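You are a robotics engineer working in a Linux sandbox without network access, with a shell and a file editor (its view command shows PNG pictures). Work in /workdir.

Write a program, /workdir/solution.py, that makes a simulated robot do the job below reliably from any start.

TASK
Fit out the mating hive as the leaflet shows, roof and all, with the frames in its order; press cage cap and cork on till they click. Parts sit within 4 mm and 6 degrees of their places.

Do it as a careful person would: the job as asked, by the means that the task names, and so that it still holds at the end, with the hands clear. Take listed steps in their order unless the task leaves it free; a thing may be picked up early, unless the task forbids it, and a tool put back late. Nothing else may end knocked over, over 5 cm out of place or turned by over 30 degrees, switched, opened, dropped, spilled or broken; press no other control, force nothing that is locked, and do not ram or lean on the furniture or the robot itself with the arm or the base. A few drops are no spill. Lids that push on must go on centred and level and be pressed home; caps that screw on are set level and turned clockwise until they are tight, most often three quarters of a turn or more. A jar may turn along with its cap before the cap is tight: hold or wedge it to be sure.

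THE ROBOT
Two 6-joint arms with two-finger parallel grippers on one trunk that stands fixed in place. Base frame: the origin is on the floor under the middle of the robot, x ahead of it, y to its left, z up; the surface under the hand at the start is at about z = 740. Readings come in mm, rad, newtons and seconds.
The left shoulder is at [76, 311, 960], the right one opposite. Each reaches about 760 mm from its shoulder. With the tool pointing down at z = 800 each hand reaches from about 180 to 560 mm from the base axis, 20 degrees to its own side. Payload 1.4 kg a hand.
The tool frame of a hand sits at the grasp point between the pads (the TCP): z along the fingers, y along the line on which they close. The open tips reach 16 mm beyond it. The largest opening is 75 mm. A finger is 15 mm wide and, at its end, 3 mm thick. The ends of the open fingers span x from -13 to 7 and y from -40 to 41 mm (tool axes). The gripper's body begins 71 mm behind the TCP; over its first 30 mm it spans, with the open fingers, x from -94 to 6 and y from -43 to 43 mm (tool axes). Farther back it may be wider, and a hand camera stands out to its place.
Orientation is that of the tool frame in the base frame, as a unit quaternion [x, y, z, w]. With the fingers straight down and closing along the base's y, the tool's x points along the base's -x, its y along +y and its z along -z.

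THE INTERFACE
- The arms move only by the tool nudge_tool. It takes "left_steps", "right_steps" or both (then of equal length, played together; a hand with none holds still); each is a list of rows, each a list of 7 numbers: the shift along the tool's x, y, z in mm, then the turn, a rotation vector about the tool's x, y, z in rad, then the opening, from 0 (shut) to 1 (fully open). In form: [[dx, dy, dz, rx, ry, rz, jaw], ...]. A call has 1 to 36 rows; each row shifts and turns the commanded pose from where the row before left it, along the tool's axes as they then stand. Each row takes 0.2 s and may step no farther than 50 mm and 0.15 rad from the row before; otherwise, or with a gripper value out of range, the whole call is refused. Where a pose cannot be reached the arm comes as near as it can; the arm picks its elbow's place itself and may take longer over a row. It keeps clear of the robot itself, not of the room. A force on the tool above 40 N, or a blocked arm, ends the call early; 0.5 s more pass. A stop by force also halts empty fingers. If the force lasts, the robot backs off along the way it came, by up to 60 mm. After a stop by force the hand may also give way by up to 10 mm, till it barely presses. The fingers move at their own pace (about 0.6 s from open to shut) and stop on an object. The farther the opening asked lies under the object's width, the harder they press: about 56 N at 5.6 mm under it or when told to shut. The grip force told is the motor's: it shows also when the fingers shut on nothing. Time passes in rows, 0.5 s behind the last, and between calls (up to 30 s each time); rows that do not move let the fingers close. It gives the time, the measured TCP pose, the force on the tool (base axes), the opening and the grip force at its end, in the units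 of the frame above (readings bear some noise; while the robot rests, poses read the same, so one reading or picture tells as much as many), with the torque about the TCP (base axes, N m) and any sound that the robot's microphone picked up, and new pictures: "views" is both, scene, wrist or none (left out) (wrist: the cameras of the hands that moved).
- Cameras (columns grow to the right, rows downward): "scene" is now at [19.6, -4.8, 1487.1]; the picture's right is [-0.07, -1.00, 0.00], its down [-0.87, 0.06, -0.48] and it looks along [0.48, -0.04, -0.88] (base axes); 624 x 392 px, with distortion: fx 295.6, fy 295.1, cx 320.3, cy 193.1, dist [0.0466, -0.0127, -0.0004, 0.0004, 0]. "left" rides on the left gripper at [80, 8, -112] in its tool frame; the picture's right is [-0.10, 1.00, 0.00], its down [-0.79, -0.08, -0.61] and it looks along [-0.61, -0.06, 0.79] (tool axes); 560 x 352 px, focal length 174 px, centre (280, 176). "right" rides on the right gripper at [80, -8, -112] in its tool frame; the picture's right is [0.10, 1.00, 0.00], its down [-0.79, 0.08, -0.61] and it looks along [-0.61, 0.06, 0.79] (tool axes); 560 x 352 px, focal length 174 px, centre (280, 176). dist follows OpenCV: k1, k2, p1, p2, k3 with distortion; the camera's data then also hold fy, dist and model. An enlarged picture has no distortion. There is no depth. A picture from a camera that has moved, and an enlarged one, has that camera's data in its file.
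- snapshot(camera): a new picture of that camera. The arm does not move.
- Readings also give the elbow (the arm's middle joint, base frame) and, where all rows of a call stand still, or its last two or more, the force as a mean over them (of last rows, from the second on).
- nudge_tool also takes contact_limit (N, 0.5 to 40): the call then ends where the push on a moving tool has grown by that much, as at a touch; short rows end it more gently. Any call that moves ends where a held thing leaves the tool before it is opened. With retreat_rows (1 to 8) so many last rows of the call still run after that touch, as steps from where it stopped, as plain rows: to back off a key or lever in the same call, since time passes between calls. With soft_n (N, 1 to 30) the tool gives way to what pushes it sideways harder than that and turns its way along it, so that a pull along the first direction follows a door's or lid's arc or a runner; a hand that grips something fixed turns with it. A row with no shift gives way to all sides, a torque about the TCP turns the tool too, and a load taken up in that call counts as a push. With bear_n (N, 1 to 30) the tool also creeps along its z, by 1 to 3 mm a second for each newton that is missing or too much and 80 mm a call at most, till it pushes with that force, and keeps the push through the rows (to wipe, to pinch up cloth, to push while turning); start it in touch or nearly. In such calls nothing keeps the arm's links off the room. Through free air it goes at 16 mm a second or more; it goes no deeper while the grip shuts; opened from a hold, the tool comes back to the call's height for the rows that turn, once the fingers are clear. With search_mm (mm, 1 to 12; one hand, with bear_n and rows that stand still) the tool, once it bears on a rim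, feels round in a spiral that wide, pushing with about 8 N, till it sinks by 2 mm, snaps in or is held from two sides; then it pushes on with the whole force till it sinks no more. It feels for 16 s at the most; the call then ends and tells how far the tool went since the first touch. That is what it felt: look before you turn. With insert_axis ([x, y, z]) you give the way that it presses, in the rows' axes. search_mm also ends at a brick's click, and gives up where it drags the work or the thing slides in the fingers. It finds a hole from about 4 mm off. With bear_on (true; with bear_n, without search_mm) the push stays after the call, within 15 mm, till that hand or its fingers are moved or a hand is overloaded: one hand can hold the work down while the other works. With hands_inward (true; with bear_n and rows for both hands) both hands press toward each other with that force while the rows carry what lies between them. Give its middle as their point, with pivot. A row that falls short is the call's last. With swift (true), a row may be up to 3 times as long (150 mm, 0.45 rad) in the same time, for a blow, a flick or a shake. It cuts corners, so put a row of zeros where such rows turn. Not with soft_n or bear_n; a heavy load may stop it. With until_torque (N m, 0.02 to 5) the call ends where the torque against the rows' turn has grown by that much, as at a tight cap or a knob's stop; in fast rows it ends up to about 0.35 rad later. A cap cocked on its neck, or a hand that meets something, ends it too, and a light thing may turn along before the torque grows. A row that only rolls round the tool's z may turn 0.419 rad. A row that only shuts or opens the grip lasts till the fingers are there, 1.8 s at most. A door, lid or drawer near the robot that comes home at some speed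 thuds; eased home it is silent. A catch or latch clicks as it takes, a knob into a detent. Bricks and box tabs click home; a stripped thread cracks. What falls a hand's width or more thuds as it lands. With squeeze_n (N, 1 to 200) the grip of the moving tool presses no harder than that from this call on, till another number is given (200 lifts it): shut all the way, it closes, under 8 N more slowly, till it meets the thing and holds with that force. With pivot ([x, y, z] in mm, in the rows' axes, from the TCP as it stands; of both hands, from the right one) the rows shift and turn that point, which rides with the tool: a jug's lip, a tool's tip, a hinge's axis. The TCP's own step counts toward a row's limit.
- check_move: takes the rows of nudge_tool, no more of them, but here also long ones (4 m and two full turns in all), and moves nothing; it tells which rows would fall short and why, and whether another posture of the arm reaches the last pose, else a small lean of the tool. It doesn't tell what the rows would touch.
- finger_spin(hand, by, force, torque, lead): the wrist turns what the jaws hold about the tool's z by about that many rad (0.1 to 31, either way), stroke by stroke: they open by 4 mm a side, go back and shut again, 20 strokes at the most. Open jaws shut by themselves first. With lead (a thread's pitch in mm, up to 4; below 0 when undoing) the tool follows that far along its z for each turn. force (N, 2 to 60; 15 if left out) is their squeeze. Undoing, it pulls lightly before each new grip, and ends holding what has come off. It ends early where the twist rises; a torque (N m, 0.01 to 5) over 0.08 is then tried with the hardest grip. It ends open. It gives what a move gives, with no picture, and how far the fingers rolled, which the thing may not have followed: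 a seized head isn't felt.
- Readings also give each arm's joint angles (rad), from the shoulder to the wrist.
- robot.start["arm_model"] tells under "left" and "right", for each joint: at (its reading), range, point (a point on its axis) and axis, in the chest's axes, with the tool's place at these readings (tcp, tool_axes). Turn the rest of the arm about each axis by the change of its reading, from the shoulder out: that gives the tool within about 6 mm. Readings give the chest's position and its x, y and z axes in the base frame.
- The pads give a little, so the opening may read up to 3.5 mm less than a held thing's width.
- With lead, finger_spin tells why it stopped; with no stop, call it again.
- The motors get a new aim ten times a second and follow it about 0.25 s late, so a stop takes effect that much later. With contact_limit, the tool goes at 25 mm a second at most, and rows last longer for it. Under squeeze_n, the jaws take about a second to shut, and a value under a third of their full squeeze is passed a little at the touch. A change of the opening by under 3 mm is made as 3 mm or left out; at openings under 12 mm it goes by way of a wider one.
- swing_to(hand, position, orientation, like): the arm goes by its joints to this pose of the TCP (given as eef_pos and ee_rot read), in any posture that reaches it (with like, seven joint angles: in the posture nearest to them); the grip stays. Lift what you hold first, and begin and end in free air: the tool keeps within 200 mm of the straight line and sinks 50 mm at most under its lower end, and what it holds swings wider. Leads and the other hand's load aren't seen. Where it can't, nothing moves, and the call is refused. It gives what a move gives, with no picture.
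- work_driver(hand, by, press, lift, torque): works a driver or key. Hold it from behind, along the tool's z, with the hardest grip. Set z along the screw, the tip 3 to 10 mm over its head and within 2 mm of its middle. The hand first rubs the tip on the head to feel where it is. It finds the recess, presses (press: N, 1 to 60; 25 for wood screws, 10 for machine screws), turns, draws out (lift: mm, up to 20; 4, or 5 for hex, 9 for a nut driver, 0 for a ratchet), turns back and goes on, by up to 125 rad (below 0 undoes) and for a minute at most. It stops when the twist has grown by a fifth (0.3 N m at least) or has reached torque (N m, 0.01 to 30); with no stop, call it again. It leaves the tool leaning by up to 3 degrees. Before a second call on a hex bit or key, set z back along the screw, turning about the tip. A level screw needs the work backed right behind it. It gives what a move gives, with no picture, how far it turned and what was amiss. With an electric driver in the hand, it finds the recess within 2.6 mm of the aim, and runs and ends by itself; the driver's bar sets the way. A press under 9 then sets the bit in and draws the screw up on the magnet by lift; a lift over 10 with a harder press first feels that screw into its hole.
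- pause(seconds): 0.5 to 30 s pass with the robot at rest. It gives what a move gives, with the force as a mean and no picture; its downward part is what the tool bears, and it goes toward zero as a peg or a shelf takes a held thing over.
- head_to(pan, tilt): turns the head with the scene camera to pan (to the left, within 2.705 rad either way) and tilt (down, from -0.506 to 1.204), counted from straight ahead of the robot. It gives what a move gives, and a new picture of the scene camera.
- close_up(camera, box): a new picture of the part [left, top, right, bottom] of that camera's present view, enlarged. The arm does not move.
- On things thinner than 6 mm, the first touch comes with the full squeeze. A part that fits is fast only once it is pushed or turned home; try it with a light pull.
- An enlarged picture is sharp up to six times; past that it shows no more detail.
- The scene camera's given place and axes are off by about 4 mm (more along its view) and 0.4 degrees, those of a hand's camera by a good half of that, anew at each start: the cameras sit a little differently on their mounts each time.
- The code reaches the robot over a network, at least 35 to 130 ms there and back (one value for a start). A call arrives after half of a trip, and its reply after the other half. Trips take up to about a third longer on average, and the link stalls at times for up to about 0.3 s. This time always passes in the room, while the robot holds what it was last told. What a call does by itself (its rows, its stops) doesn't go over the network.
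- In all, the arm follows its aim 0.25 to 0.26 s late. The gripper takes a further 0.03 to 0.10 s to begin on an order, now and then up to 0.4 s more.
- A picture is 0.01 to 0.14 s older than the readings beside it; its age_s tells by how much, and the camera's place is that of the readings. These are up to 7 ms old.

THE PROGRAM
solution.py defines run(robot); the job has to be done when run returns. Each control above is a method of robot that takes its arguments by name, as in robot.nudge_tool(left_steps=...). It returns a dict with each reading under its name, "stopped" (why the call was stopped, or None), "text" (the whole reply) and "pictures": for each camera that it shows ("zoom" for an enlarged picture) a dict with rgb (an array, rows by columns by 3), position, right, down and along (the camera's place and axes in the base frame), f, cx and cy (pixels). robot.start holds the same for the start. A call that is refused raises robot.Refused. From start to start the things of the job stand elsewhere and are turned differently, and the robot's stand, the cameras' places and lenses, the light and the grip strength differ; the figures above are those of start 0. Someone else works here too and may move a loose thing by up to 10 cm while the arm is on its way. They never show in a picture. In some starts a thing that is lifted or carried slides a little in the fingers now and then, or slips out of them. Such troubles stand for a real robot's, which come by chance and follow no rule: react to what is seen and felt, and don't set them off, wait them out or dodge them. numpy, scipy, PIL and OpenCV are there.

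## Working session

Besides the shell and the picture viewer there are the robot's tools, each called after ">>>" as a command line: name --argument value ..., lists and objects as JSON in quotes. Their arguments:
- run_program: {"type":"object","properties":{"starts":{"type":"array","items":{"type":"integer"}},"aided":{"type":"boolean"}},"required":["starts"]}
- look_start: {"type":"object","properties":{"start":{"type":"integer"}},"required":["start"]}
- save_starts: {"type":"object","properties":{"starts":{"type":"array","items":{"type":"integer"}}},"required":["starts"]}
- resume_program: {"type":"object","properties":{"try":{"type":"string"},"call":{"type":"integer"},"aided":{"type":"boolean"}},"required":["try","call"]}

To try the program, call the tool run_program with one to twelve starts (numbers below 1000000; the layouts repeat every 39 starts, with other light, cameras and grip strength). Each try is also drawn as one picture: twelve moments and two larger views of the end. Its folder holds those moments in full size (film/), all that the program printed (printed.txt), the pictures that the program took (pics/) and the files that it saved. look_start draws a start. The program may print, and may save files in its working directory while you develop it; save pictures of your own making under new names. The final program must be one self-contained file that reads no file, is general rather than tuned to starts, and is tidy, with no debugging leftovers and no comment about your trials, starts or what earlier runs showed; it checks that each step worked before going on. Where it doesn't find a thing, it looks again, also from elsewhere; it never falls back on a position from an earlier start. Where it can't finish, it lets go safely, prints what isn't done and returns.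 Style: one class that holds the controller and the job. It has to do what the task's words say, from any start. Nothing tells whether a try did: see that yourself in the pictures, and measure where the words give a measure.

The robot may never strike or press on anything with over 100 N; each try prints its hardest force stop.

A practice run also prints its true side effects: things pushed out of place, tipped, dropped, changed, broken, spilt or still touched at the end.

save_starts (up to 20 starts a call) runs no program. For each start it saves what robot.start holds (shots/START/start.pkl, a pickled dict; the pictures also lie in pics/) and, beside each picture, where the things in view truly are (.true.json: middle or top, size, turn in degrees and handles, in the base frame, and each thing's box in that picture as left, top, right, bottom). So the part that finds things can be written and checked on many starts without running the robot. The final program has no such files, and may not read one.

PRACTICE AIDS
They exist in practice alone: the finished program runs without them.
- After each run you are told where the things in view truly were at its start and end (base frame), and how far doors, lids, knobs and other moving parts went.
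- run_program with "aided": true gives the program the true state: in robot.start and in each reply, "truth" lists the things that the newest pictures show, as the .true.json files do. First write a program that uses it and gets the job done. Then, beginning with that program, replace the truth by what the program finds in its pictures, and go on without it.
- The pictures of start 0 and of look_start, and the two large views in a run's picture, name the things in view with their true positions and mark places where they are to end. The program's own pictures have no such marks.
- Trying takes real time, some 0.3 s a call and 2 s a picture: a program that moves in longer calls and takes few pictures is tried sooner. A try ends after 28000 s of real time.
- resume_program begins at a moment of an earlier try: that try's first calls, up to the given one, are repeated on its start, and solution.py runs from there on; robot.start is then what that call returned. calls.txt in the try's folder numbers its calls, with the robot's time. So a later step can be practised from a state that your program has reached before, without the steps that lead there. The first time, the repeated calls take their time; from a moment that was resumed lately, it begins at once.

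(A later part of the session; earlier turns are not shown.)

```bash
cd /workdir; wc -l src/*; ls runs | tail -15; cat /tmp/m.txt | tail -45
```

```text
    97 src/10_geometry.py
    91 src/20_arm.py
   194 src/30_shapes.py
    63 src/35_steps.py
   261 src/40_fit.py
   324 src/50_find.py
   339 src/60_plan.py
   348 src/62_slide.py
   149 src/68_control.py
   189 src/70_robot.py
   170 src/72_look.py
   120 src/73_survey.py
   179 src/75_handle.py
    41 src/77_slide.py
   296 src/78_job.py
    70 src/79_run.py
  2931 total
031_start54
031_start62
031_start63
031_start64
031_start65
031_start70
031_start74
032_start78
032_start81
032_start82
032_start83
032_start87
032_start91
032_start94
032_start99
0 443s sim1086 looks113 draw(landi,l60,-0) shove(landi,l60,-23) shove(guard,l40,18) stop(feede,l3) drag(box) stop(cork,r2) stop(landi,l13) stop(landi,r5) lan:r4 shove(guard,l60,38) stop(guard,l10) stop(guard,r7) gua:r12 gua:r5 fou:l5 bro:l4 sec:l4 hon:l4 fee:l5 flo:r12 cro:r3 stop(cage,l16) cag:l5 stop(cork,r1) cor:l7 cap:r5 roo:r6
1 2528s sim1486 looks153 stop(float,l4) stop(cork,r3) drag(box) shove(crown,r100,5) stop(crown,r14) drag(box) draw(landi,l60,0) draw(landi,r100,0) stop(landi,r10) stop(float,l2) shove(guard,l80,1) draw(guard,l120,-0) draw(guard,r60,-0) shove(guard,l120,-71) stop(guard,r8) drag(rack) draw(cage,l80,0) drag(box) stop(cage,l18) drag(box) stop(cap,r9) stop(landi,r2) lan:r5 stop(guard,r4) gua:r14 gua:r6 fou:l7 bro:l7 sec:l7 hon:l7 fee:l8 flo:l9 stop(crown,r10) cro:r8 stop(cage,l12) cag:l6 cor:r7 cap:r11 draw(roof,r120,-0) shove(roof,r100,-13) roo:r11
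2 890s sim1223 looks129 stop(cork,r4) stop(crown,r12) drag(box) shove(guard,l60,-37) stop(cap,r9) drag(box) stop(float,r4) stop(landi,l2) lan:l12 stop(guard,l6) gua:l13 gua:r2 fou:l12 bro:l13 sec:l11 hon:l12 fee:l14 flo:r3 drag(box) drag(box) drag(box) drag(box) drag(box) drag(box) drag(box) cro:r10 stop(cage,l16) cag:r4 cor:r14 cap:r5 draw(roof,r60,-0) roo:r14
3 176s sim932 looks95 stop(float,r5) stop(cap,r4) drag(box) <lan33> stop(roof,r3) stop(landi,l5) lan:r3 stop(feede,l1) gua:l5 gua:r2 fou:l6 bro:l6 sec:l6 hon:l8 fee:l3 flo:r7 cro:r2 cag:l10 stop(cork,r3) cor:l8 cap:r5 roo:r3
4 425s sim1104 looks112 draw(landi,l40,0) draw(guard,l40,-0) shove(guard,l20,-3) draw(guard,l40,0) draw(guard,l120,0) draw(guard,l40,0) draw(guard,l120,0) shove(guard,l120,69) stop(cork,l2) stop(cap,r3) stop(feede,r2) drag(box) drag(box) lan:l10 stop(guard,l8) gua:l13 gua:r2 fou:l7 bro:l7 sec:l7 hon:l7 fee:r6 flo:l10 cro:r3 stop(cage,l7) cag:l6 cor:l14 cap:r8 roo:r12
5 810s sim1105 looks117 drag(rack) shove(guard,l80,-35) shove(guard,l60,-25) draw(guard,l40,0) shove(guard,l60,-39) stop(feede,r2) drag(box) drag(box) stop(float,r3) stop(landi,l10) stop(landi,l2) lan:l17 stop(guard,l5) gua:l13 gua:r2 fou:l9 bro:l9 sec:l10 hon:l9 fee:r4 flo:r3 stop(crown,r1) cro:r1 cag:l6 stop(cork,r3) cor:r3 cap:r5 draw(roof,r120,0) shove(roof,r80,18) roo:r10
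6 1069s sim984 looks101 stop(float,l3) stop(cork,r1) drag(box) draw(landi,l80,-0) draw(landi,l40,-0) stop(landi,l11) shove(guard,l40,-22) draw(guard,l20,0) drag(box) stop(landi,l5) lan:l16 gua:r20 gua:r3 fou:l7 bro:l7 sec:l7 hon:l8 fee:l9 flo:l10 cro:r6 cag:l10 cor:r3 cap:r15 draw(roof,r80,0) roo:r7
7 721s sim1048 looks110 shove(landi,l80,21) stop(cage,l9) shove(guard,l40,10) shove(guard,l20,3) draw(guard,l100,-0) shove(guard,l60,38) stop(float,l2) drag(box) drag(box) stop(landi,l12) lan:l14 stop(guard,l11) gua:l15 gua:r2 fou:l7 bro:l7 sec:l7 hon:l7 fee:l7 flo:l8 stop(crown,r1) cro:r1 cag:l6 stop(cork,r4) cor:r3 cap:r5 shove(roof,r60,9) roo:r10
8 392s sim888 looks90 draw(landi,l80,-0) draw(landi,l40,-0) stop(cork,r7) stop(feede,l3) drag(box) stop(landi,l13) lan:l12 gua:l21 gua:r2 fou:l11 bro:l10 sec:l10 hon:l10 fee:l10 flo:r15 cro:r4 cag:l10 cor:r6 cap:r7 shove(roof,r80,8) roo:r11
9 188s sim873 looks91 <cor17> stop(float,l8) <cor17> drag(box) stop(landi,l2) lan:l3 stop(guard,l5) gua:l4 gua:l5 fou:l3 bro:l4 sec:l3 hon:l5 fee:l6 flo:l4 cro:r6 cag:l5 stop(cork,r6) cor:l3 cap:r7 stop(roof,r2) roo:l5
10 219s sim1152 looks125 stop(landi,r4) stop(cap,r3) drag(box) stop(feede,l1) stop(landi,r2) lan:r9 stop(guard,l5) gua:l12 gua:r1 stop(found,l3) fou:l9 stop(brood,l3) bro:l10 stop(secon,l3) sec:r8 stop(honey,l3) hon:r4 fee:l10 stop(float,r15) flo:r3 stop(crown,r1) cro:r1 stop(cage,l4) cag:r9 stop(cork,r4) cor:r3 cap:r5 roo:r6
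11 784s sim1387 looks148 <flo21> stop(landi,r4) <flo21> drag(box) stop(float,l8) drag(box) drag(rack) HIT(box -3 glide:1988<let_go:2406) drag(rack) drag(rack) stop(roof,r1) drag(box) drag(rack) lan:r13 gua:l13 gua:r2 stop(found,l2) fou:l8 stop(brood,l2) bro:r7 stop(secon,l2) sec:r4 stop(honey,l2) hon:r4 stop(feede,l1) fee:r3 stop(float,l2) flo:r3 drag(rack) cro:r4 drag(rack) drag(rack) stop(cage,l23) cag:l10 drag(rack) stop(cork,r14) cor:r3 cap:r21 roo:r3
12 384s sim865 looks91 stop(float,r3) stop(cap,r3) drag(box) stop(cage,r12) stop(cork,r2) drag(box) lan:l20 gua:l14 gua:r2 fou:l8 bro:l7 sec:l9 hon:l7 fee:l7 flo:r3 cro:r9 cag:r13 cor:r3 cap:r6 shove(roof,r100,1) roo:r4
13 345s sim971 looks102 stop(landi,l10) draw(guard,l120,-0) drag(box) stop(cork,l4) stop(landi,l9) lan:l12 stop(guard,l6) gua:l12 gua:r1 fou:l13 bro:l15 sec:l14 stop(honey,l3) hon:r5 fee:r8 flo:r6 stop(crown,r7) cro:r3 cag:l21 stop(cork,l4) cor:r6 cap:r6 shove(roof,r120,21) roo:r6
14 166s sim975 looks100 stop(cork,r1) drag(box) stop(cage,r3) stop(landi,l15) lan:r4 gua:l14 gua:r1 stop(found,l2) fou:l12 bro:r14 stop(secon,l2) sec:r4 stop(honey,l2) hon:r4 fee:r9 flo:r7 stop(crown,r3) cro:r2 cag:r6 cor:r3 cap:r5 roo:r9
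15 221s sim838 looks85 draw(guard,l100,-0) shove(guard,l80,54) stop(float,l3) stop(feede,l1) drag(box) lan:r10 stop(guard,l8) gua:l4 gua:r1 fou:l4 bro:l3 sec:l3 hon:l3 fee:l4 flo:l4 cro:r2 cag:l10 cor:r15 cap:r7 roo:r3
16 1196s sim1292 looks136 drag(rack) stop(crown,r3) drag(box) draw(landi,l20,-0) draw(landi,l20,-0) draw(landi,l40,-0) draw(landi,l60,-0) draw(landi,r100,-0) stop(landi,r10) stop(guard,r28) draw(cage,r20,-0) stop(cage,r20) drag(box) drag(rack) HIT(box -5 glide:1988<let_go:2406) stop(float,l5) stop(landi,r3) lan:r10 shove(guard,r100,-39) gua:r15 gua:r5 fou:l13 bro:l13 sec:l13 hon:l14 fee:r11 stop(float,l2) flo:l16 stop(crown,r4) stop(crown,r4) cro:r4 cag:l17 cor:r8 cap:r8 draw(roof,r100,0) roo:r10
17 219s sim891 looks91 draw(landi,l80,-0) drag(box) drag(box) stop(cork,r4) stop(landi,l12) lan:l11 gua:l12 gua:r1 fou:l7 bro:l7 sec:l7 hon:l7 stop(feede,r19) fee:r7 flo:r7 cro:r2 cag:l13 cor:r3 cap:r7 shove(roof,r100,-19) roo:r10
18 238s sim933 looks96 draw(landi,l40,-0) stop(float,r3) stop(cork,l1) drag(box) stop(cap,r4) stop(landi,l12) stop(landi,l4) lan:l10 gua:l12 gua:r2 fou:l7 bro:l7 sec:l7 hon:l7 fee:l7 flo:r5 cro:r7 cag:l7 cor:l14 cap:r6 shove(roof,r80,12) roo:r10
19 220s sim877 looks88 shove(guard,l60,-29) shove(guard,l80,-51) stop(float,l4) drag(box) drag(box) stop(cork,r2) stop(landi,l10) lan:r10 gua:l5 gua:l5 fou:l5 bro:l4 sec:l3 hon:l4 fee:l4 flo:l3 cro:r5 cag:l3 cor:l9 cap:l6 roo:r4
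20 142s sim856 looks92 shove(guard,l40,22) stop(float,r3) drag(box) stop(feede,l2) lan:l3 shove(guard,l20,2) stop(guard,l10) gua:l15 gua:l1 fou:l13 bro:l5 sec:l4 hon:l3 fee:l5 flo:r4 cro:r2 cag:l6 stop(cork,l12) cor:l4 cap:l7 roo:r3
21 228s sim929 looks93 shove(guard,l60,37) stop(cork,r2) stop(float,l2) drag(box) stop(landi,l21) stop(landi,l4) lan:l13 shove(guard,l80,-52) gua:l19 gua:r2 fou:l7 bro:l7 sec:l7 hon:l7 fee:l7 flo:l8 cro:r3 cag:l10 cor:r4 cap:r9 shove(roof,r120,-17) roo:r10
22 337s sim1018 looks108 shove(guard,l60,-37) stop(float,l3) drag(box) stop(landi,l4) stop(landi,l5) stop(landi,r2) lan:r2 shove(guard,l20,-0) stop(guard,l35) stop(guard,r18) gua:r14 gua:r2 fou:l4 bro:l3 sec:l4 hon:l4 fee:l4 flo:l4 cro:r3 cag:l5 stop(cork,r9) cor:l5 cap:r6 shove(roof,r80,12) roo:r7
23 182s sim905 looks93 shove(guard,l80,54) stop(float,r4) stop(cap,l3) drag(box) stop(landi,l5) stop(landi,r3) lan:r2 stop(guard,l10) gua:l4 gua:r2 fou:l3 bro:l3 sec:l4 hon:l4 fee:l6 flo:r7 cro:r11 cag:l6 cor:l9 cap:l5 roo:r3
24 72s sim882 looks87 stop(cap,l4) drag(box) stop(landi,l12) stop(landi,r2) lan:r3 gua:l14 gua:r2 fou:l5 bro:l4 sec:l4 hon:l4 fee:l5 flo:r9 cro:r2 stop(cage,l14) cag:r3 cor:r11 cap:l5 roo:r8
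25 154s sim926 looks96 stop(feede,l1) drag(box) stop(cap,r5) stop(float,l2) drag(box) stop(landi,l14) lan:r10 stop(guard,l11) HIT(table -3 glide:1988<let_go:2406) gua:l5 gua:r2 fou:l4 bro:l3 sec:l3 hon:l4 fee:l4 flo:l4 cro:r2 cag:l10 cor:r11 cap:r5 roo:r3
26 153s sim788 looks82 shove(guard,l60,-37) stop(float,r2) drag(box) stop(landi,r8) lan:r10 gua:l6 gua:r2 fou:l5 bro:l4 sec:l3 hon:l5 fee:l4 flo:r4 cro:r2 cag:l17 cor:l13 cap:r5 roo:r3
27 225s sim954 looks99 draw(guard,l120,-0) shove(guard,l100,-64) stop(cap,l3) drag(box) stop(float,l4) shove(landi,l60,14) stop(landi,l14) stop(landi,l3) lan:l13 stop(guard,l6) gua:l13 gua:r2 fou:l7 bro:l7 sec:l7 hon:l7 fee:l7 flo:l8 cro:r3 cag:l8 cor:r6 cap:l7 shove(roof,r100,-20) roo:r17
28 248s sim987 looks102 draw(landi,l40,-0) draw(guard,l40,0) shove(guard,l40,-22) shove(guard,l40,-21) stop(cap,r3) stop(float,l2) stop(cork,r2) drag(box) <lan29> stop(cage,l5) lan:l13 shove(guard,l60,-34) gua:l16 gua:r4 fou:l7 bro:l7 sec:l6 hon:l5 fee:l5 flo:l6 stop(crown,r1) cro:r3 cag:l5 cor:r3 cap:r8 draw(roof,r120,-0) roo:r4
29 57s sim833 looks88 stop(float,r4) drag(box) stop(landi,l7) stop(landi,l2) lan:l10 gua:l12 gua:r1 fou:l7 bro:l10 sec:l7 hon:l8 fee:l11 flo:r3 cro:r2 stop(cage,l3) cag:l7 cor:r3 cap:r10 roo:r3
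30 167s sim896 looks97 draw(guard,l20,0) shove(guard,l40,13) shove(guard,l40,8) shove(guard,l100,33) stop(cork,l2) drag(box) stop(landi,l7) lan:r2 stop(guard,l23) gua:l5 gua:r2 fou:l4 bro:l3 sec:l3 hon:l4 fee:l4 flo:l4 cro:r4 cag:l23 cor:l3 cap:l5 shove(roof,r120,-24) roo:r9
31 78s sim998 looks102 stop(float,r11) stop(cap,r3) stop(cork,r5) drag(box) stop(landi,l2) lan:l10 gua:l14 gua:r5 stop(found,l2) fou:l7 stop(brood,l2) bro:r6 stop(secon,l2) sec:r5 stop(honey,l2) hon:r4 fee:l9 flo:r3 cro:r4 cag:l5 cor:r3 cap:r5 roo:r2
32 68s sim867 looks90 stop(landi,l3) stop(cork,l1) drag(box) drag(box) stop(landi,l10) lan:r2 stop(guard,l5) gua:l4 gua:r1 fou:l10 bro:l11 sec:l12 hon:l12 fee:l6 flo:r7 cro:r2 cag:l13 cor:l3 cap:r5 roo:r3
33 89s sim922 looks92 stop(float,l8) drag(box) drag(box) stop(landi,l6) lan:r10 shove(guard,l100,-25) stop(guard,l8) gua:l5 gua:r2 fou:l4 bro:l3 sec:l6 hon:l4 fee:l3 flo:l4 cro:r5 cag:l5 stop(cork,r8) cor:l7 cap:l13 roo:r3
34 128s sim1012 looks108 shove(guard,l20,5) stop(float,r2) stop(cap,l4) drag(box) stop(cork,r3) stop(cage,l13) stop(landi,l6) lan:l14 shove(guard,l60,24) stop(guard,l14) gua:l13 gua:r8 fou:l15 bro:l14 sec:l12 stop(honey,l2) hon:r4 fee:r12 flo:r3 cro:r2 cag:l6 cor:r3 cap:l7 roo:r6
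35 49s sim830 looks85 stop(float,r3) drag(box) stop(landi,l2) lan:l4 stop(guard,l11) gua:l4 gua:l5 fou:l5 bro:l3 sec:l3 hon:l3 fee:l3 flo:l9 cro:r6 cag:l9 cor:l5 cap:r9 stop(roof,r10) roo:l3
36 414s sim947 looks96 drag(rack) stop(cork,r2) drag(box) stop(float,r2) stop(landi,l13) lan:l20 gua:l14 gua:r1 fou:l14 bro:l17 sec:l14 stop(honey,l3) hon:r6 fee:l10 flo:r3 cro:r4 stop(cage,l8) cag:r7 cor:r3 cap:r8 shove(roof,r80,2) roo:r10
37 124s sim958 looks95 shove(guard,l40,-24) stop(guard,l5) stop(cork,r2) stop(cap,l3) stop(float,r2) drag(box) drag(box) stop(landi,l8) lan:r3 gua:l4 gua:r1 fou:l4 bro:l3 sec:l3 hon:l4 fee:l4 flo:r7 cro:r2 cag:l5 cor:r14 cap:l5 roo:r3
38 142s sim931 looks99 draw(landi,l120,0) shove(guard,l60,27) stop(cork,r2) drag(box) stop(float,r3) stop(cage,r5) draw(landi,l40,0) stop(landi,l18) HIT(feeder -1 glide:1988<pinch:2369) lan:l12 stop(guard,l5) gua:l12 gua:r1 fou:l8 bro:l8 sec:l9 hon:l11 fee:l11 flo:r3 cro:r3 cag:r8 cor:r3 cap:r13 roo:r12
```

```bash
cd /workdir; cat src/79_run.py src/78_job.py
```

```text
    # ------------------------------------------------------------ getting out of trouble

    def free_hand(self, arm):
        """Puts back what a hand still holds, or else opens it, and parks it."""
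        if arm.parked:
            return
        self.relax(arm)
        if arm.held and arm.opening > max(arm.width - 4, 1.5) and len(arm.origin.leave) > 1:
            way, arm.way_out = arm.way_out, []
            if len(way):
                outer = way[np.linalg.norm((way - way[0])[:, :3, 3], axis=1) > np.linalg.norm((arm.held.at - way[0])[:3, 3])]
                self.glide(arm, np.r_[outer[:-1], way[-1:]] @ inverse(arm.grip), 8, no_loads)
            self.set_down(arm, arm.origin.leave, arm.origin.openings[0])
        else:
            if arm.held and len(arm.origin.leave) > 1:
                self.forget(arm.held)
            self.let_go(arm, max(arm.jaw, arm.opening + 10))
        self.park(arm)

    def persist(self, action):
        """Repeats an action till it tells that its aim is met, recovering from troubles; tells whether it was met."""
        troubles, shaken = 0, False
        for _ in range(40):
            try:
                if shaken:
                    for arm in self.arms.values():
                        self.free_hand(arm)
                    self.survey()
                shaken, self.at_hand = False, None
                if action():
                    return True
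            except RuntimeError as trouble:
                print(f"Trouble: {trouble}.")
                if self.at_hand:
                    shun(*self.at_hand)
                troubles, shaken, self.at_hand = troubles + 1, True, None
                if troubles > 7:
                    break
        return False

    def give_up(self):
        """Leaves both hands empty and clear, as far as that can be done."""
        for arm, _ in product(self.arms.values(), range(3)):
            try:
                self.free_hand(arm)
            except RuntimeError as trouble:
                print(f"Trouble: {trouble}.")

    def due(self):
        return [part for part in STEPS if part.name not in self.things or not self.things[part.name].base]

    def advance(self):
        """Takes the next part a step toward its seat; tells whether it is there."""
        return all((part.name != "crown board" or self.fetch_shut_in()) and self.fit_part(part)
                   and self.look_over(RECHECKS.get(part.name, [])) for part in self.due()[:1])

    def run(self):
        going = self.persist(self.survey) and self.persist(self.place_box)
        for _ in range(len(STEPS) + 8):
            self.persist(self.put_rack_back)
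            going = going and self.persist(self.advance)
        self.give_up()
        if not self.rack_is_back():
            print("The rack isn't back in its place.")
        print("Not fitted: " + ", ".join(part.name for part in self.due()) + "." if self.due() else "The hive is fitted out.")


def run(robot):
    HiveFitter(robot).run()

    # ------------------------------------------------------------ the job

    def reserved(self):
        """The rack's own place, while it is away."""
        return [] if self.rack_home is None else [body("rack", self.rack_home, "place of the rack")]

    def best_stand(self, staying, kept_clear=()):
        things = self.things | {place.name: place for place in self.reserved()}
        return choose_stand(things, self.ground, staying, self.poor_stands, kept_clear)

    def stops_for(self, thing, kept_clear=(), rests=1):
        """Ways to set a thing down, in its first few rests, that leave the floor before the entrance free."""
        due = self.due()[0]
        apron = [body("apron", self.things["box"].at)] * (due in STEPS[:2] and (due.name != thing.name or bool(kept_clear)))
        return [way for rest in rests_of(thing.kind)[:rests]
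                for way in free_stops(thing.kind, rest, self.obstacles(thing), [*apron, *self.reserved(), *kept_clear], self.ground)
                if mismatch(thing.kind, way[0], thing.at) > 25]

    def open_ways(self, thing, ways, ignored):
        loose = [other for other in self.obstacles(thing, *ignored) if other.kind in CLEARING and not other.base]
        return [way for way in ways if gaps(carry_balls(way, filling(thing.kind)), loose).min() > 0]

    def plan(self, thing, goals, ignored=()):
        """The moves that take a thing to one of some ways, were some other things gone; None if there are none."""
        obstacles, upright = self.obstacles(thing, *ignored), thing.at[2, :3] @ rests_of(thing.kind)[0][2, :3] > 0.9
        return choose_moves(grasps_of(thing.kind), lifting_way(thing.kind, thing.at, obstacles), self.open_ways(thing, goals, ignored),
                            partial(self.stops_for, thing, rests=1 if upright else 4), obstacles, self.ground)

    def plan_shoves(self, thing, goals, ignored=()):
        """Strokes that bring a thing to where a hand can take it, and then the moves to its goals; None if there are none."""
        grasps, obstacles = grasps_of(thing.kind), self.obstacles(thing, *ignored)
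        goals = [way for way in self.open_ways(thing, goals, ignored) if len(goals) > 1 or best_hold(grasps, way, obstacles)]
        if not goals or corners_of(thing)[:, 2].min() > TABLE + 3:
            return None
        priors = np.tile(np.where(np.isfinite(rough_costs(grasps, turned_about(thing))).any((0, 1)), DETOUR, np.inf), (2, 1))
        if len(goals) == 1:
            balls = carry_balls(goals[0][0] @ grasps.tools, hand_balls("left", grasps.widths + 9))
            suited = np.isfinite(rough_costs(grasps, goals)[0]) & (gaps(balls, obstacles).min(1) > 1)
            priors -= DETOUR * np.repeat(suited.reshape(2, -1, grasps.alike).any(2), grasps.alike, axis=1)
        chains = ((chain, body(thing.kind, chain[-1].poses[-1], thing.name))
                  for chain in choose_shoves(thing, priors + grasps.costs, obstacles, self.ground))
        for chain, shoved_thing in islice((pair for pair in chains if lifting_cost(pair[1], obstacles) < np.inf), 8):
            moves = self.plan(shoved_thing, goals, ignored)
            if moves:
                return chain + moves
        return None

    def move_to_stop(self, thing, move):
        self.set_down(self.take(thing, move), move.join, move.openings[1])

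    def clear_away(self, thing, kept_clear, staying):
        """Takes a loose thing a step toward a place where it is out of the way; tells whether it could."""
        if thing.kind == "box":
            stand = self.best_stand(staying, kept_clear)
            return len(stand.route) > 1 and self.move_box(stand, staying)
        vacated = self.vacated.get(thing.name, [])
        for lanes in [vacated + kept_clear, kept_clear][not vacated:]:
            stops = self.stops_for(thing, lanes) or self.stops_for(thing, kept_clear[-2:])
            moves = self.plan(thing, stops)
            if moves:
                break
        if self.unblock(thing, stops, moves, staying):
            return True
        if moves:
            self.vacated[thing.name] = vacated + kept_clear
            self.move_to_stop(thing, moves[0])
        return bool(moves)

    def unblock(self, thing, goals, moves, staying):
        """Clears away what keeps the hand off a thing, or shoves that, if the moves to its goals are poor or none; tells whether it did."""
        limit = price(moves) - DETOUR - 3
        if limit < 4:
            return False
        ends = np.array([[*middle_of(thing), 0], *[[*way[-1, :3, 3], 0] for way in goals if len(goals) == 1]])
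        near = [other for other in self.obstacles(thing, *staying) if not other.base and gaps(ends, [other], 240.0).min() < 240]
        loose = sorted((other for other in near if other.kind in CLEARING), key=lambda other: -CLEARING[other.kind])
        boxes = [other for other in near if other.kind == "box"]

        def better_moves(*arguments):
            others = self.plan(*arguments)
            return others if price(others) < limit else None

        planners = [better_moves] if moves else [self.plan, self.plan_shoves]
        for ignored, planner in list(product([[], *filter(None, (loose, boxes and boxes + loose))], planners))[1:]:
            found = planner(thing, goals, ignored)
            if not found:
                continue
            aside = [other for other in ignored if gaps(carry_balls(other.at, filling(other.kind)), lanes_of(thing, found)).min() > 5]
            for spared in [aside, *([other] for other in ignored)]:
                fewer = [other for other in ignored if not among(other, spared)]
                without = 0 < len(fewer) < len(ignored) and planner(thing, goals, fewer)
                ignored, found = (fewer, without) if without else (ignored, found)
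            if not ignored:
                self.shove(thing, found[0])
                return True
            if len(staying) < 3 and any(self.clear_away(other, lanes_of(thing, found), [*staying, thing]) for other in ignored[::-1]):
                return True
        return not moves and len(staying) < 3 and self.slide_aside(thing, goals, loose, staying)

    def in_rack(self):
        racks = [thing for thing in self.obstacles() if thing.kind == "rack"]
        return [thing for rack in racks for thing in self.obstacles(rack)
                if (np.abs(carry(inverse(rack.at), middle_of(thing))[:2]) < (125, 55)).all()]

    @contextmanager
    def loaded_rack(self):
        """Lets what hangs in the rack count as a part of it for a while."""
        hanging = self.in_rack()
        for thing in hanging:
            thing.base = "rack"
        try:
            yield
        finally:
            for thing in hanging:
                thing.base = None

    def routes_for(self, thing, staying):
        away = thing.kind == "rack" and self.rack_home is not None
        with self.loaded_rack():
            slides = slides_of(thing, self.obstacles() + self.reserved() * (not away), self.ground, staying)
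        return routes_near(thing, self.rack_home if away else thing.at, slides)

    def slide(self, thing, berth, staying):
        """Clears one thing out of the way of the box or the rack, or else slides that along its route; tells whether it could."""
        if berth.blockers:
            lanes = [body(thing.kind, at) for at in berth.route]
            return any(self.clear_away(other, lanes, [*staying, thing]) for other in berth.blockers)
        if thing.kind == "rack" and self.rack_home is None:
            self.rack_home = thing.at
        with self.loaded_rack():
            self.drag(thing, smoothed(berth.route))
        return True

    def would_do(self, thing, goals, ignored, other, at):
        """Tells whether a thing could be got to its goals, were some things gone and another one elsewhere."""
        with self.loaded_rack():
            before = other.at
            self.shift(other, at)
            goals = [at @ inverse(before) @ way for way in goals] if other.kind == "box" and len(goals) == 1 else goals
            found = self.plan(thing, goals, ignored) or self.plan_shoves(thing, goals, ignored)
            self.shift(other, before)
        return bool(found)

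    def slide_aside(self, thing, goals, loose, staying):
        """Makes way for a hand where the rack or the open box keeps it off a thing; tells whether it did."""
        heavy = [self.things[name] for name in ("rack", "box")[:2 - bool(self.things["crown board"].base)] if name in self.things]
        heavy = [other for other in heavy if not among(other, staying) and not among(thing, self.in_rack())]
        for other, ignored in [(other, loose) for other in heavy] + [(one, [two, *loose]) for two, one in permutations(heavy, 2)]:
            trial = partial(self.would_do, thing, goals)
            if trial([other, *ignored], other, other.at) and not trial(ignored, other, other.at):
                for berth in islice(self.routes_for(other, [*staying, thing]), 70):
                    if trial(ignored, other, berth.route[-1]):
                        return self.slide(other, berth, [*staying, thing])
        return False

    def rack_is_back(self):
        return self.rack_home is None or off_place("rack", self.things["rack"].at, self.rack_home) < RACK_LEEWAY + 5

    def put_rack_back(self):
        """Takes the rack a step toward its place; tells whether there is no more to be done about it."""
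        if self.rack_is_back():
            return True
        rack, staying = self.things["rack"], [self.things["box"]]
        berth = next(self.routes_for(rack, staying))
        return off_place("rack", berth.route[-1], self.rack_home) > RACK_LEEWAY or not self.slide(rack, berth, staying)

    def shut_in(self, stand):
        """The loose parts that a hand could hardly take when they are due, were the box at the end of its route."""
        fixed, hive = [thing for thing in self.obstacles() if thing.name not in PARTS], [body("box", stand.route[-1])]
        for part in STEPS:
            thing = self.things[part.name]
            if not thing.base and part.kind in CLEARING and self.fetched.count(part.name) < 12:
                if lifting_cost(thing, fixed + hive) > min(lifting_cost(thing, fixed) + 9, 99 if CLEARING[part.kind] < 20 else np.inf):
                    yield thing
            if part.name == "crown board":
                hive.append(body("roof", stand.route[-1] @ SEATS["roof"]))

    def move_box(self, stand, staying, fetched=()):
        """Clears one thing out of the box's way, or else slides the box along its route; tells whether it could."""
        kept_clear = [body("box", at) for at in stand.route] + [body("apron", stand.route[-1])]
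        for thing in [*fetched, *stand.blockers]:
            self.fetched.append(thing.name)
            berth = [body("berth", stand.route[-1])] * among(thing, fetched)
            if self.clear_away(thing, berth + kept_clear, staying and [*staying, self.things["box"]]):
                return True
        if len(stand.route) > 1 and not stand.blockers:
            self.drag(self.things["box"], smoothed(stand.route))
            self.look_over(STEPS[:2])
            return True
        return False

    def place_box(self):
        """Turns and slides the box toward where the arms can work on it; tells whether it already stands there."""
        stuck = []
        while len(stuck) < 4:
            stand = self.best_stand(stuck)
            if self.move_box(stand, [], [] if stuck else list(self.shut_in(stand))):
                return False
            if not stand.blockers:
                break
            stuck += stand.blockers
        return True

    def fetch_shut_in(self):
        """Fetches one of the parts that the closed hive would shut in; tells whether none is left."""
        stand = Record(route=self.things["box"].at[None], blockers=[])
        return not self.move_box(stand, [], list(self.shut_in(stand)))

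    def make_room(self, thing):
        """Tries another stand for the box where no hand can bring a part to its place."""
        if lifting_cost(thing, self.obstacles(thing)) < np.inf:
            self.poor_stands.append(self.things["box"].at)
        if self.things["crown board"].base or self.place_box():
            self.forget(thing)
            raise RuntimeError(f"no hand can bring the {thing.name} to its place")

    def fit_part(self, part):
        """Takes a part a step toward its seat; tells whether it is there."""
        thing, base = self.things[part.name], self.things[part.base]
        seat, gate = base.at @ part.seat, min(part.gates)
        shift, turn = off_seat(part.kind, thing.at, seat)
        engaged = (np.linalg.norm(turn) < 22 * DEG and np.linalg.norm(np.cross(shift, part.outward)) < 13
                   and np.linalg.norm(shift) < part.depth + 8)
        if engaged:
            way, gates = way_home(part), {gate: part.gates[gate]}
            moves = choose_moves(grasps_of(part.kind), thing.at[None], [base.at @ way], list, self.obstacles(thing), self.ground)
        else:
            way, gates = part.way, part.gates
            moves = self.plan(thing, [base.at @ way])
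        if not (engaged and moves) and self.unblock(thing, [base.at @ way], moves, [self.things["box"]]):
            return False
        if not moves:
            self.make_room(thing)
            return False
        if len(moves) > 1:
            self.move_to_stop(thing, moves[0])
            return False
        way = inverse(base.at) @ moves[0].join
        arm = self.take(thing, moves[0])
        if not engaged:
            if is_small(thing) and self.stereo(arm, base.at @ way[max(gates)] @ inverse(arm.grip)) < 1.3 * FAIR_STEREO:
                self.show(arm, base.at @ way[-1] @ inverse(arm.grip), base)
            self.travel(arm, base.at @ way[-1] @ inverse(arm.grip))
            self.sight(arm, base, with_head=True)
            self.glide(arm, base.at @ way[:max(gates):-1] @ inverse(arm.grip))
        self.insert(arm, part, way, gates, engaged and shift @ part.outward > 2.5)
        self.let_go(arm, moves[0].openings[1])
        if part.push == CLICKING_PUSH:
            self.click_home(arm, part)
        return self.inspect(part, arm)

    def sits_right(self, part):
        """Tells whether a part is on its seat, as far as it is known, and if so notes that it is fitted."""
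        thing, seat = self.things[part.name], self.things[part.base].at @ part.seat
        shift, turn = off_seat(part.kind, thing.at, seat)
        shift -= min(shift @ part.outward, 0) * part.outward
        level = np.abs(carry(thing.at, thing.shape.hull)[:, 2] - carry(seat, thing.shape.hull)[:, 2]).max() < 4.5
        placed = np.linalg.norm(shift[:2]) < part.play and abs(turn[2]) * thing.shape.half[:2].max() < part.play + 0.5
        if part.push == CLICKING_PUSH:
            level, placed, shift = part.name in self.clicked, np.linalg.norm(shift) < 12, 0 * shift
        thing.base = part.base if level and placed else None
        if thing.base:
            self.shift(thing, nearest(part.kind, seat @ pose(shift * [1, 1, 0], turn * Z), thing.at))
        return bool(thing.base)

    def inspect(self, part, arm=None):
        """Looks at a part that has been put, in doubt also from elsewhere; tells whether it sits right."""
        thing, base = self.things[part.name], self.things[part.base]
        thing.base = None
        for again in (False, True):
            seat = nearest(part.kind, base.at @ part.seat, thing.at)
            focus, doubts = np.r_[corners_of(thing), around(seat, 30)], {"unsure": thing, "loose": True, "guesses": [seat]}
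            if again:
                points = carry(seat, thing.shape.edges[:, :2].mean(1))
                arm = self.face(points, np.ones(len(points)), self.arms.values())
                self.look(arm)
            if arm:
                shown = support(self.look(arm, focus, with_head=True, **doubts), thing)
            else:
                shown = support(self.interpret([self.head_view(np.r_[focus, corners_of(base)])], **doubts), thing)
            if (shown > 0.25 or again and part.name in self.clicked) and self.sits_right(part):
                return True
            if arm and shown > (0.2 if again else WELL_BORNE):
                return False
        self.forget(thing)
        raise RuntimeError(f"the {part.name} doesn't show at its place")

    def look_over(self, parts):
        """Inspects fitted parts once more, from the head; those that have shifted are due again."""
        for part in parts:
            if self.things[part.name].base:
                for arm in self.arms.values():
                    self.park(arm)
                self.inspect(part)
        return True
```

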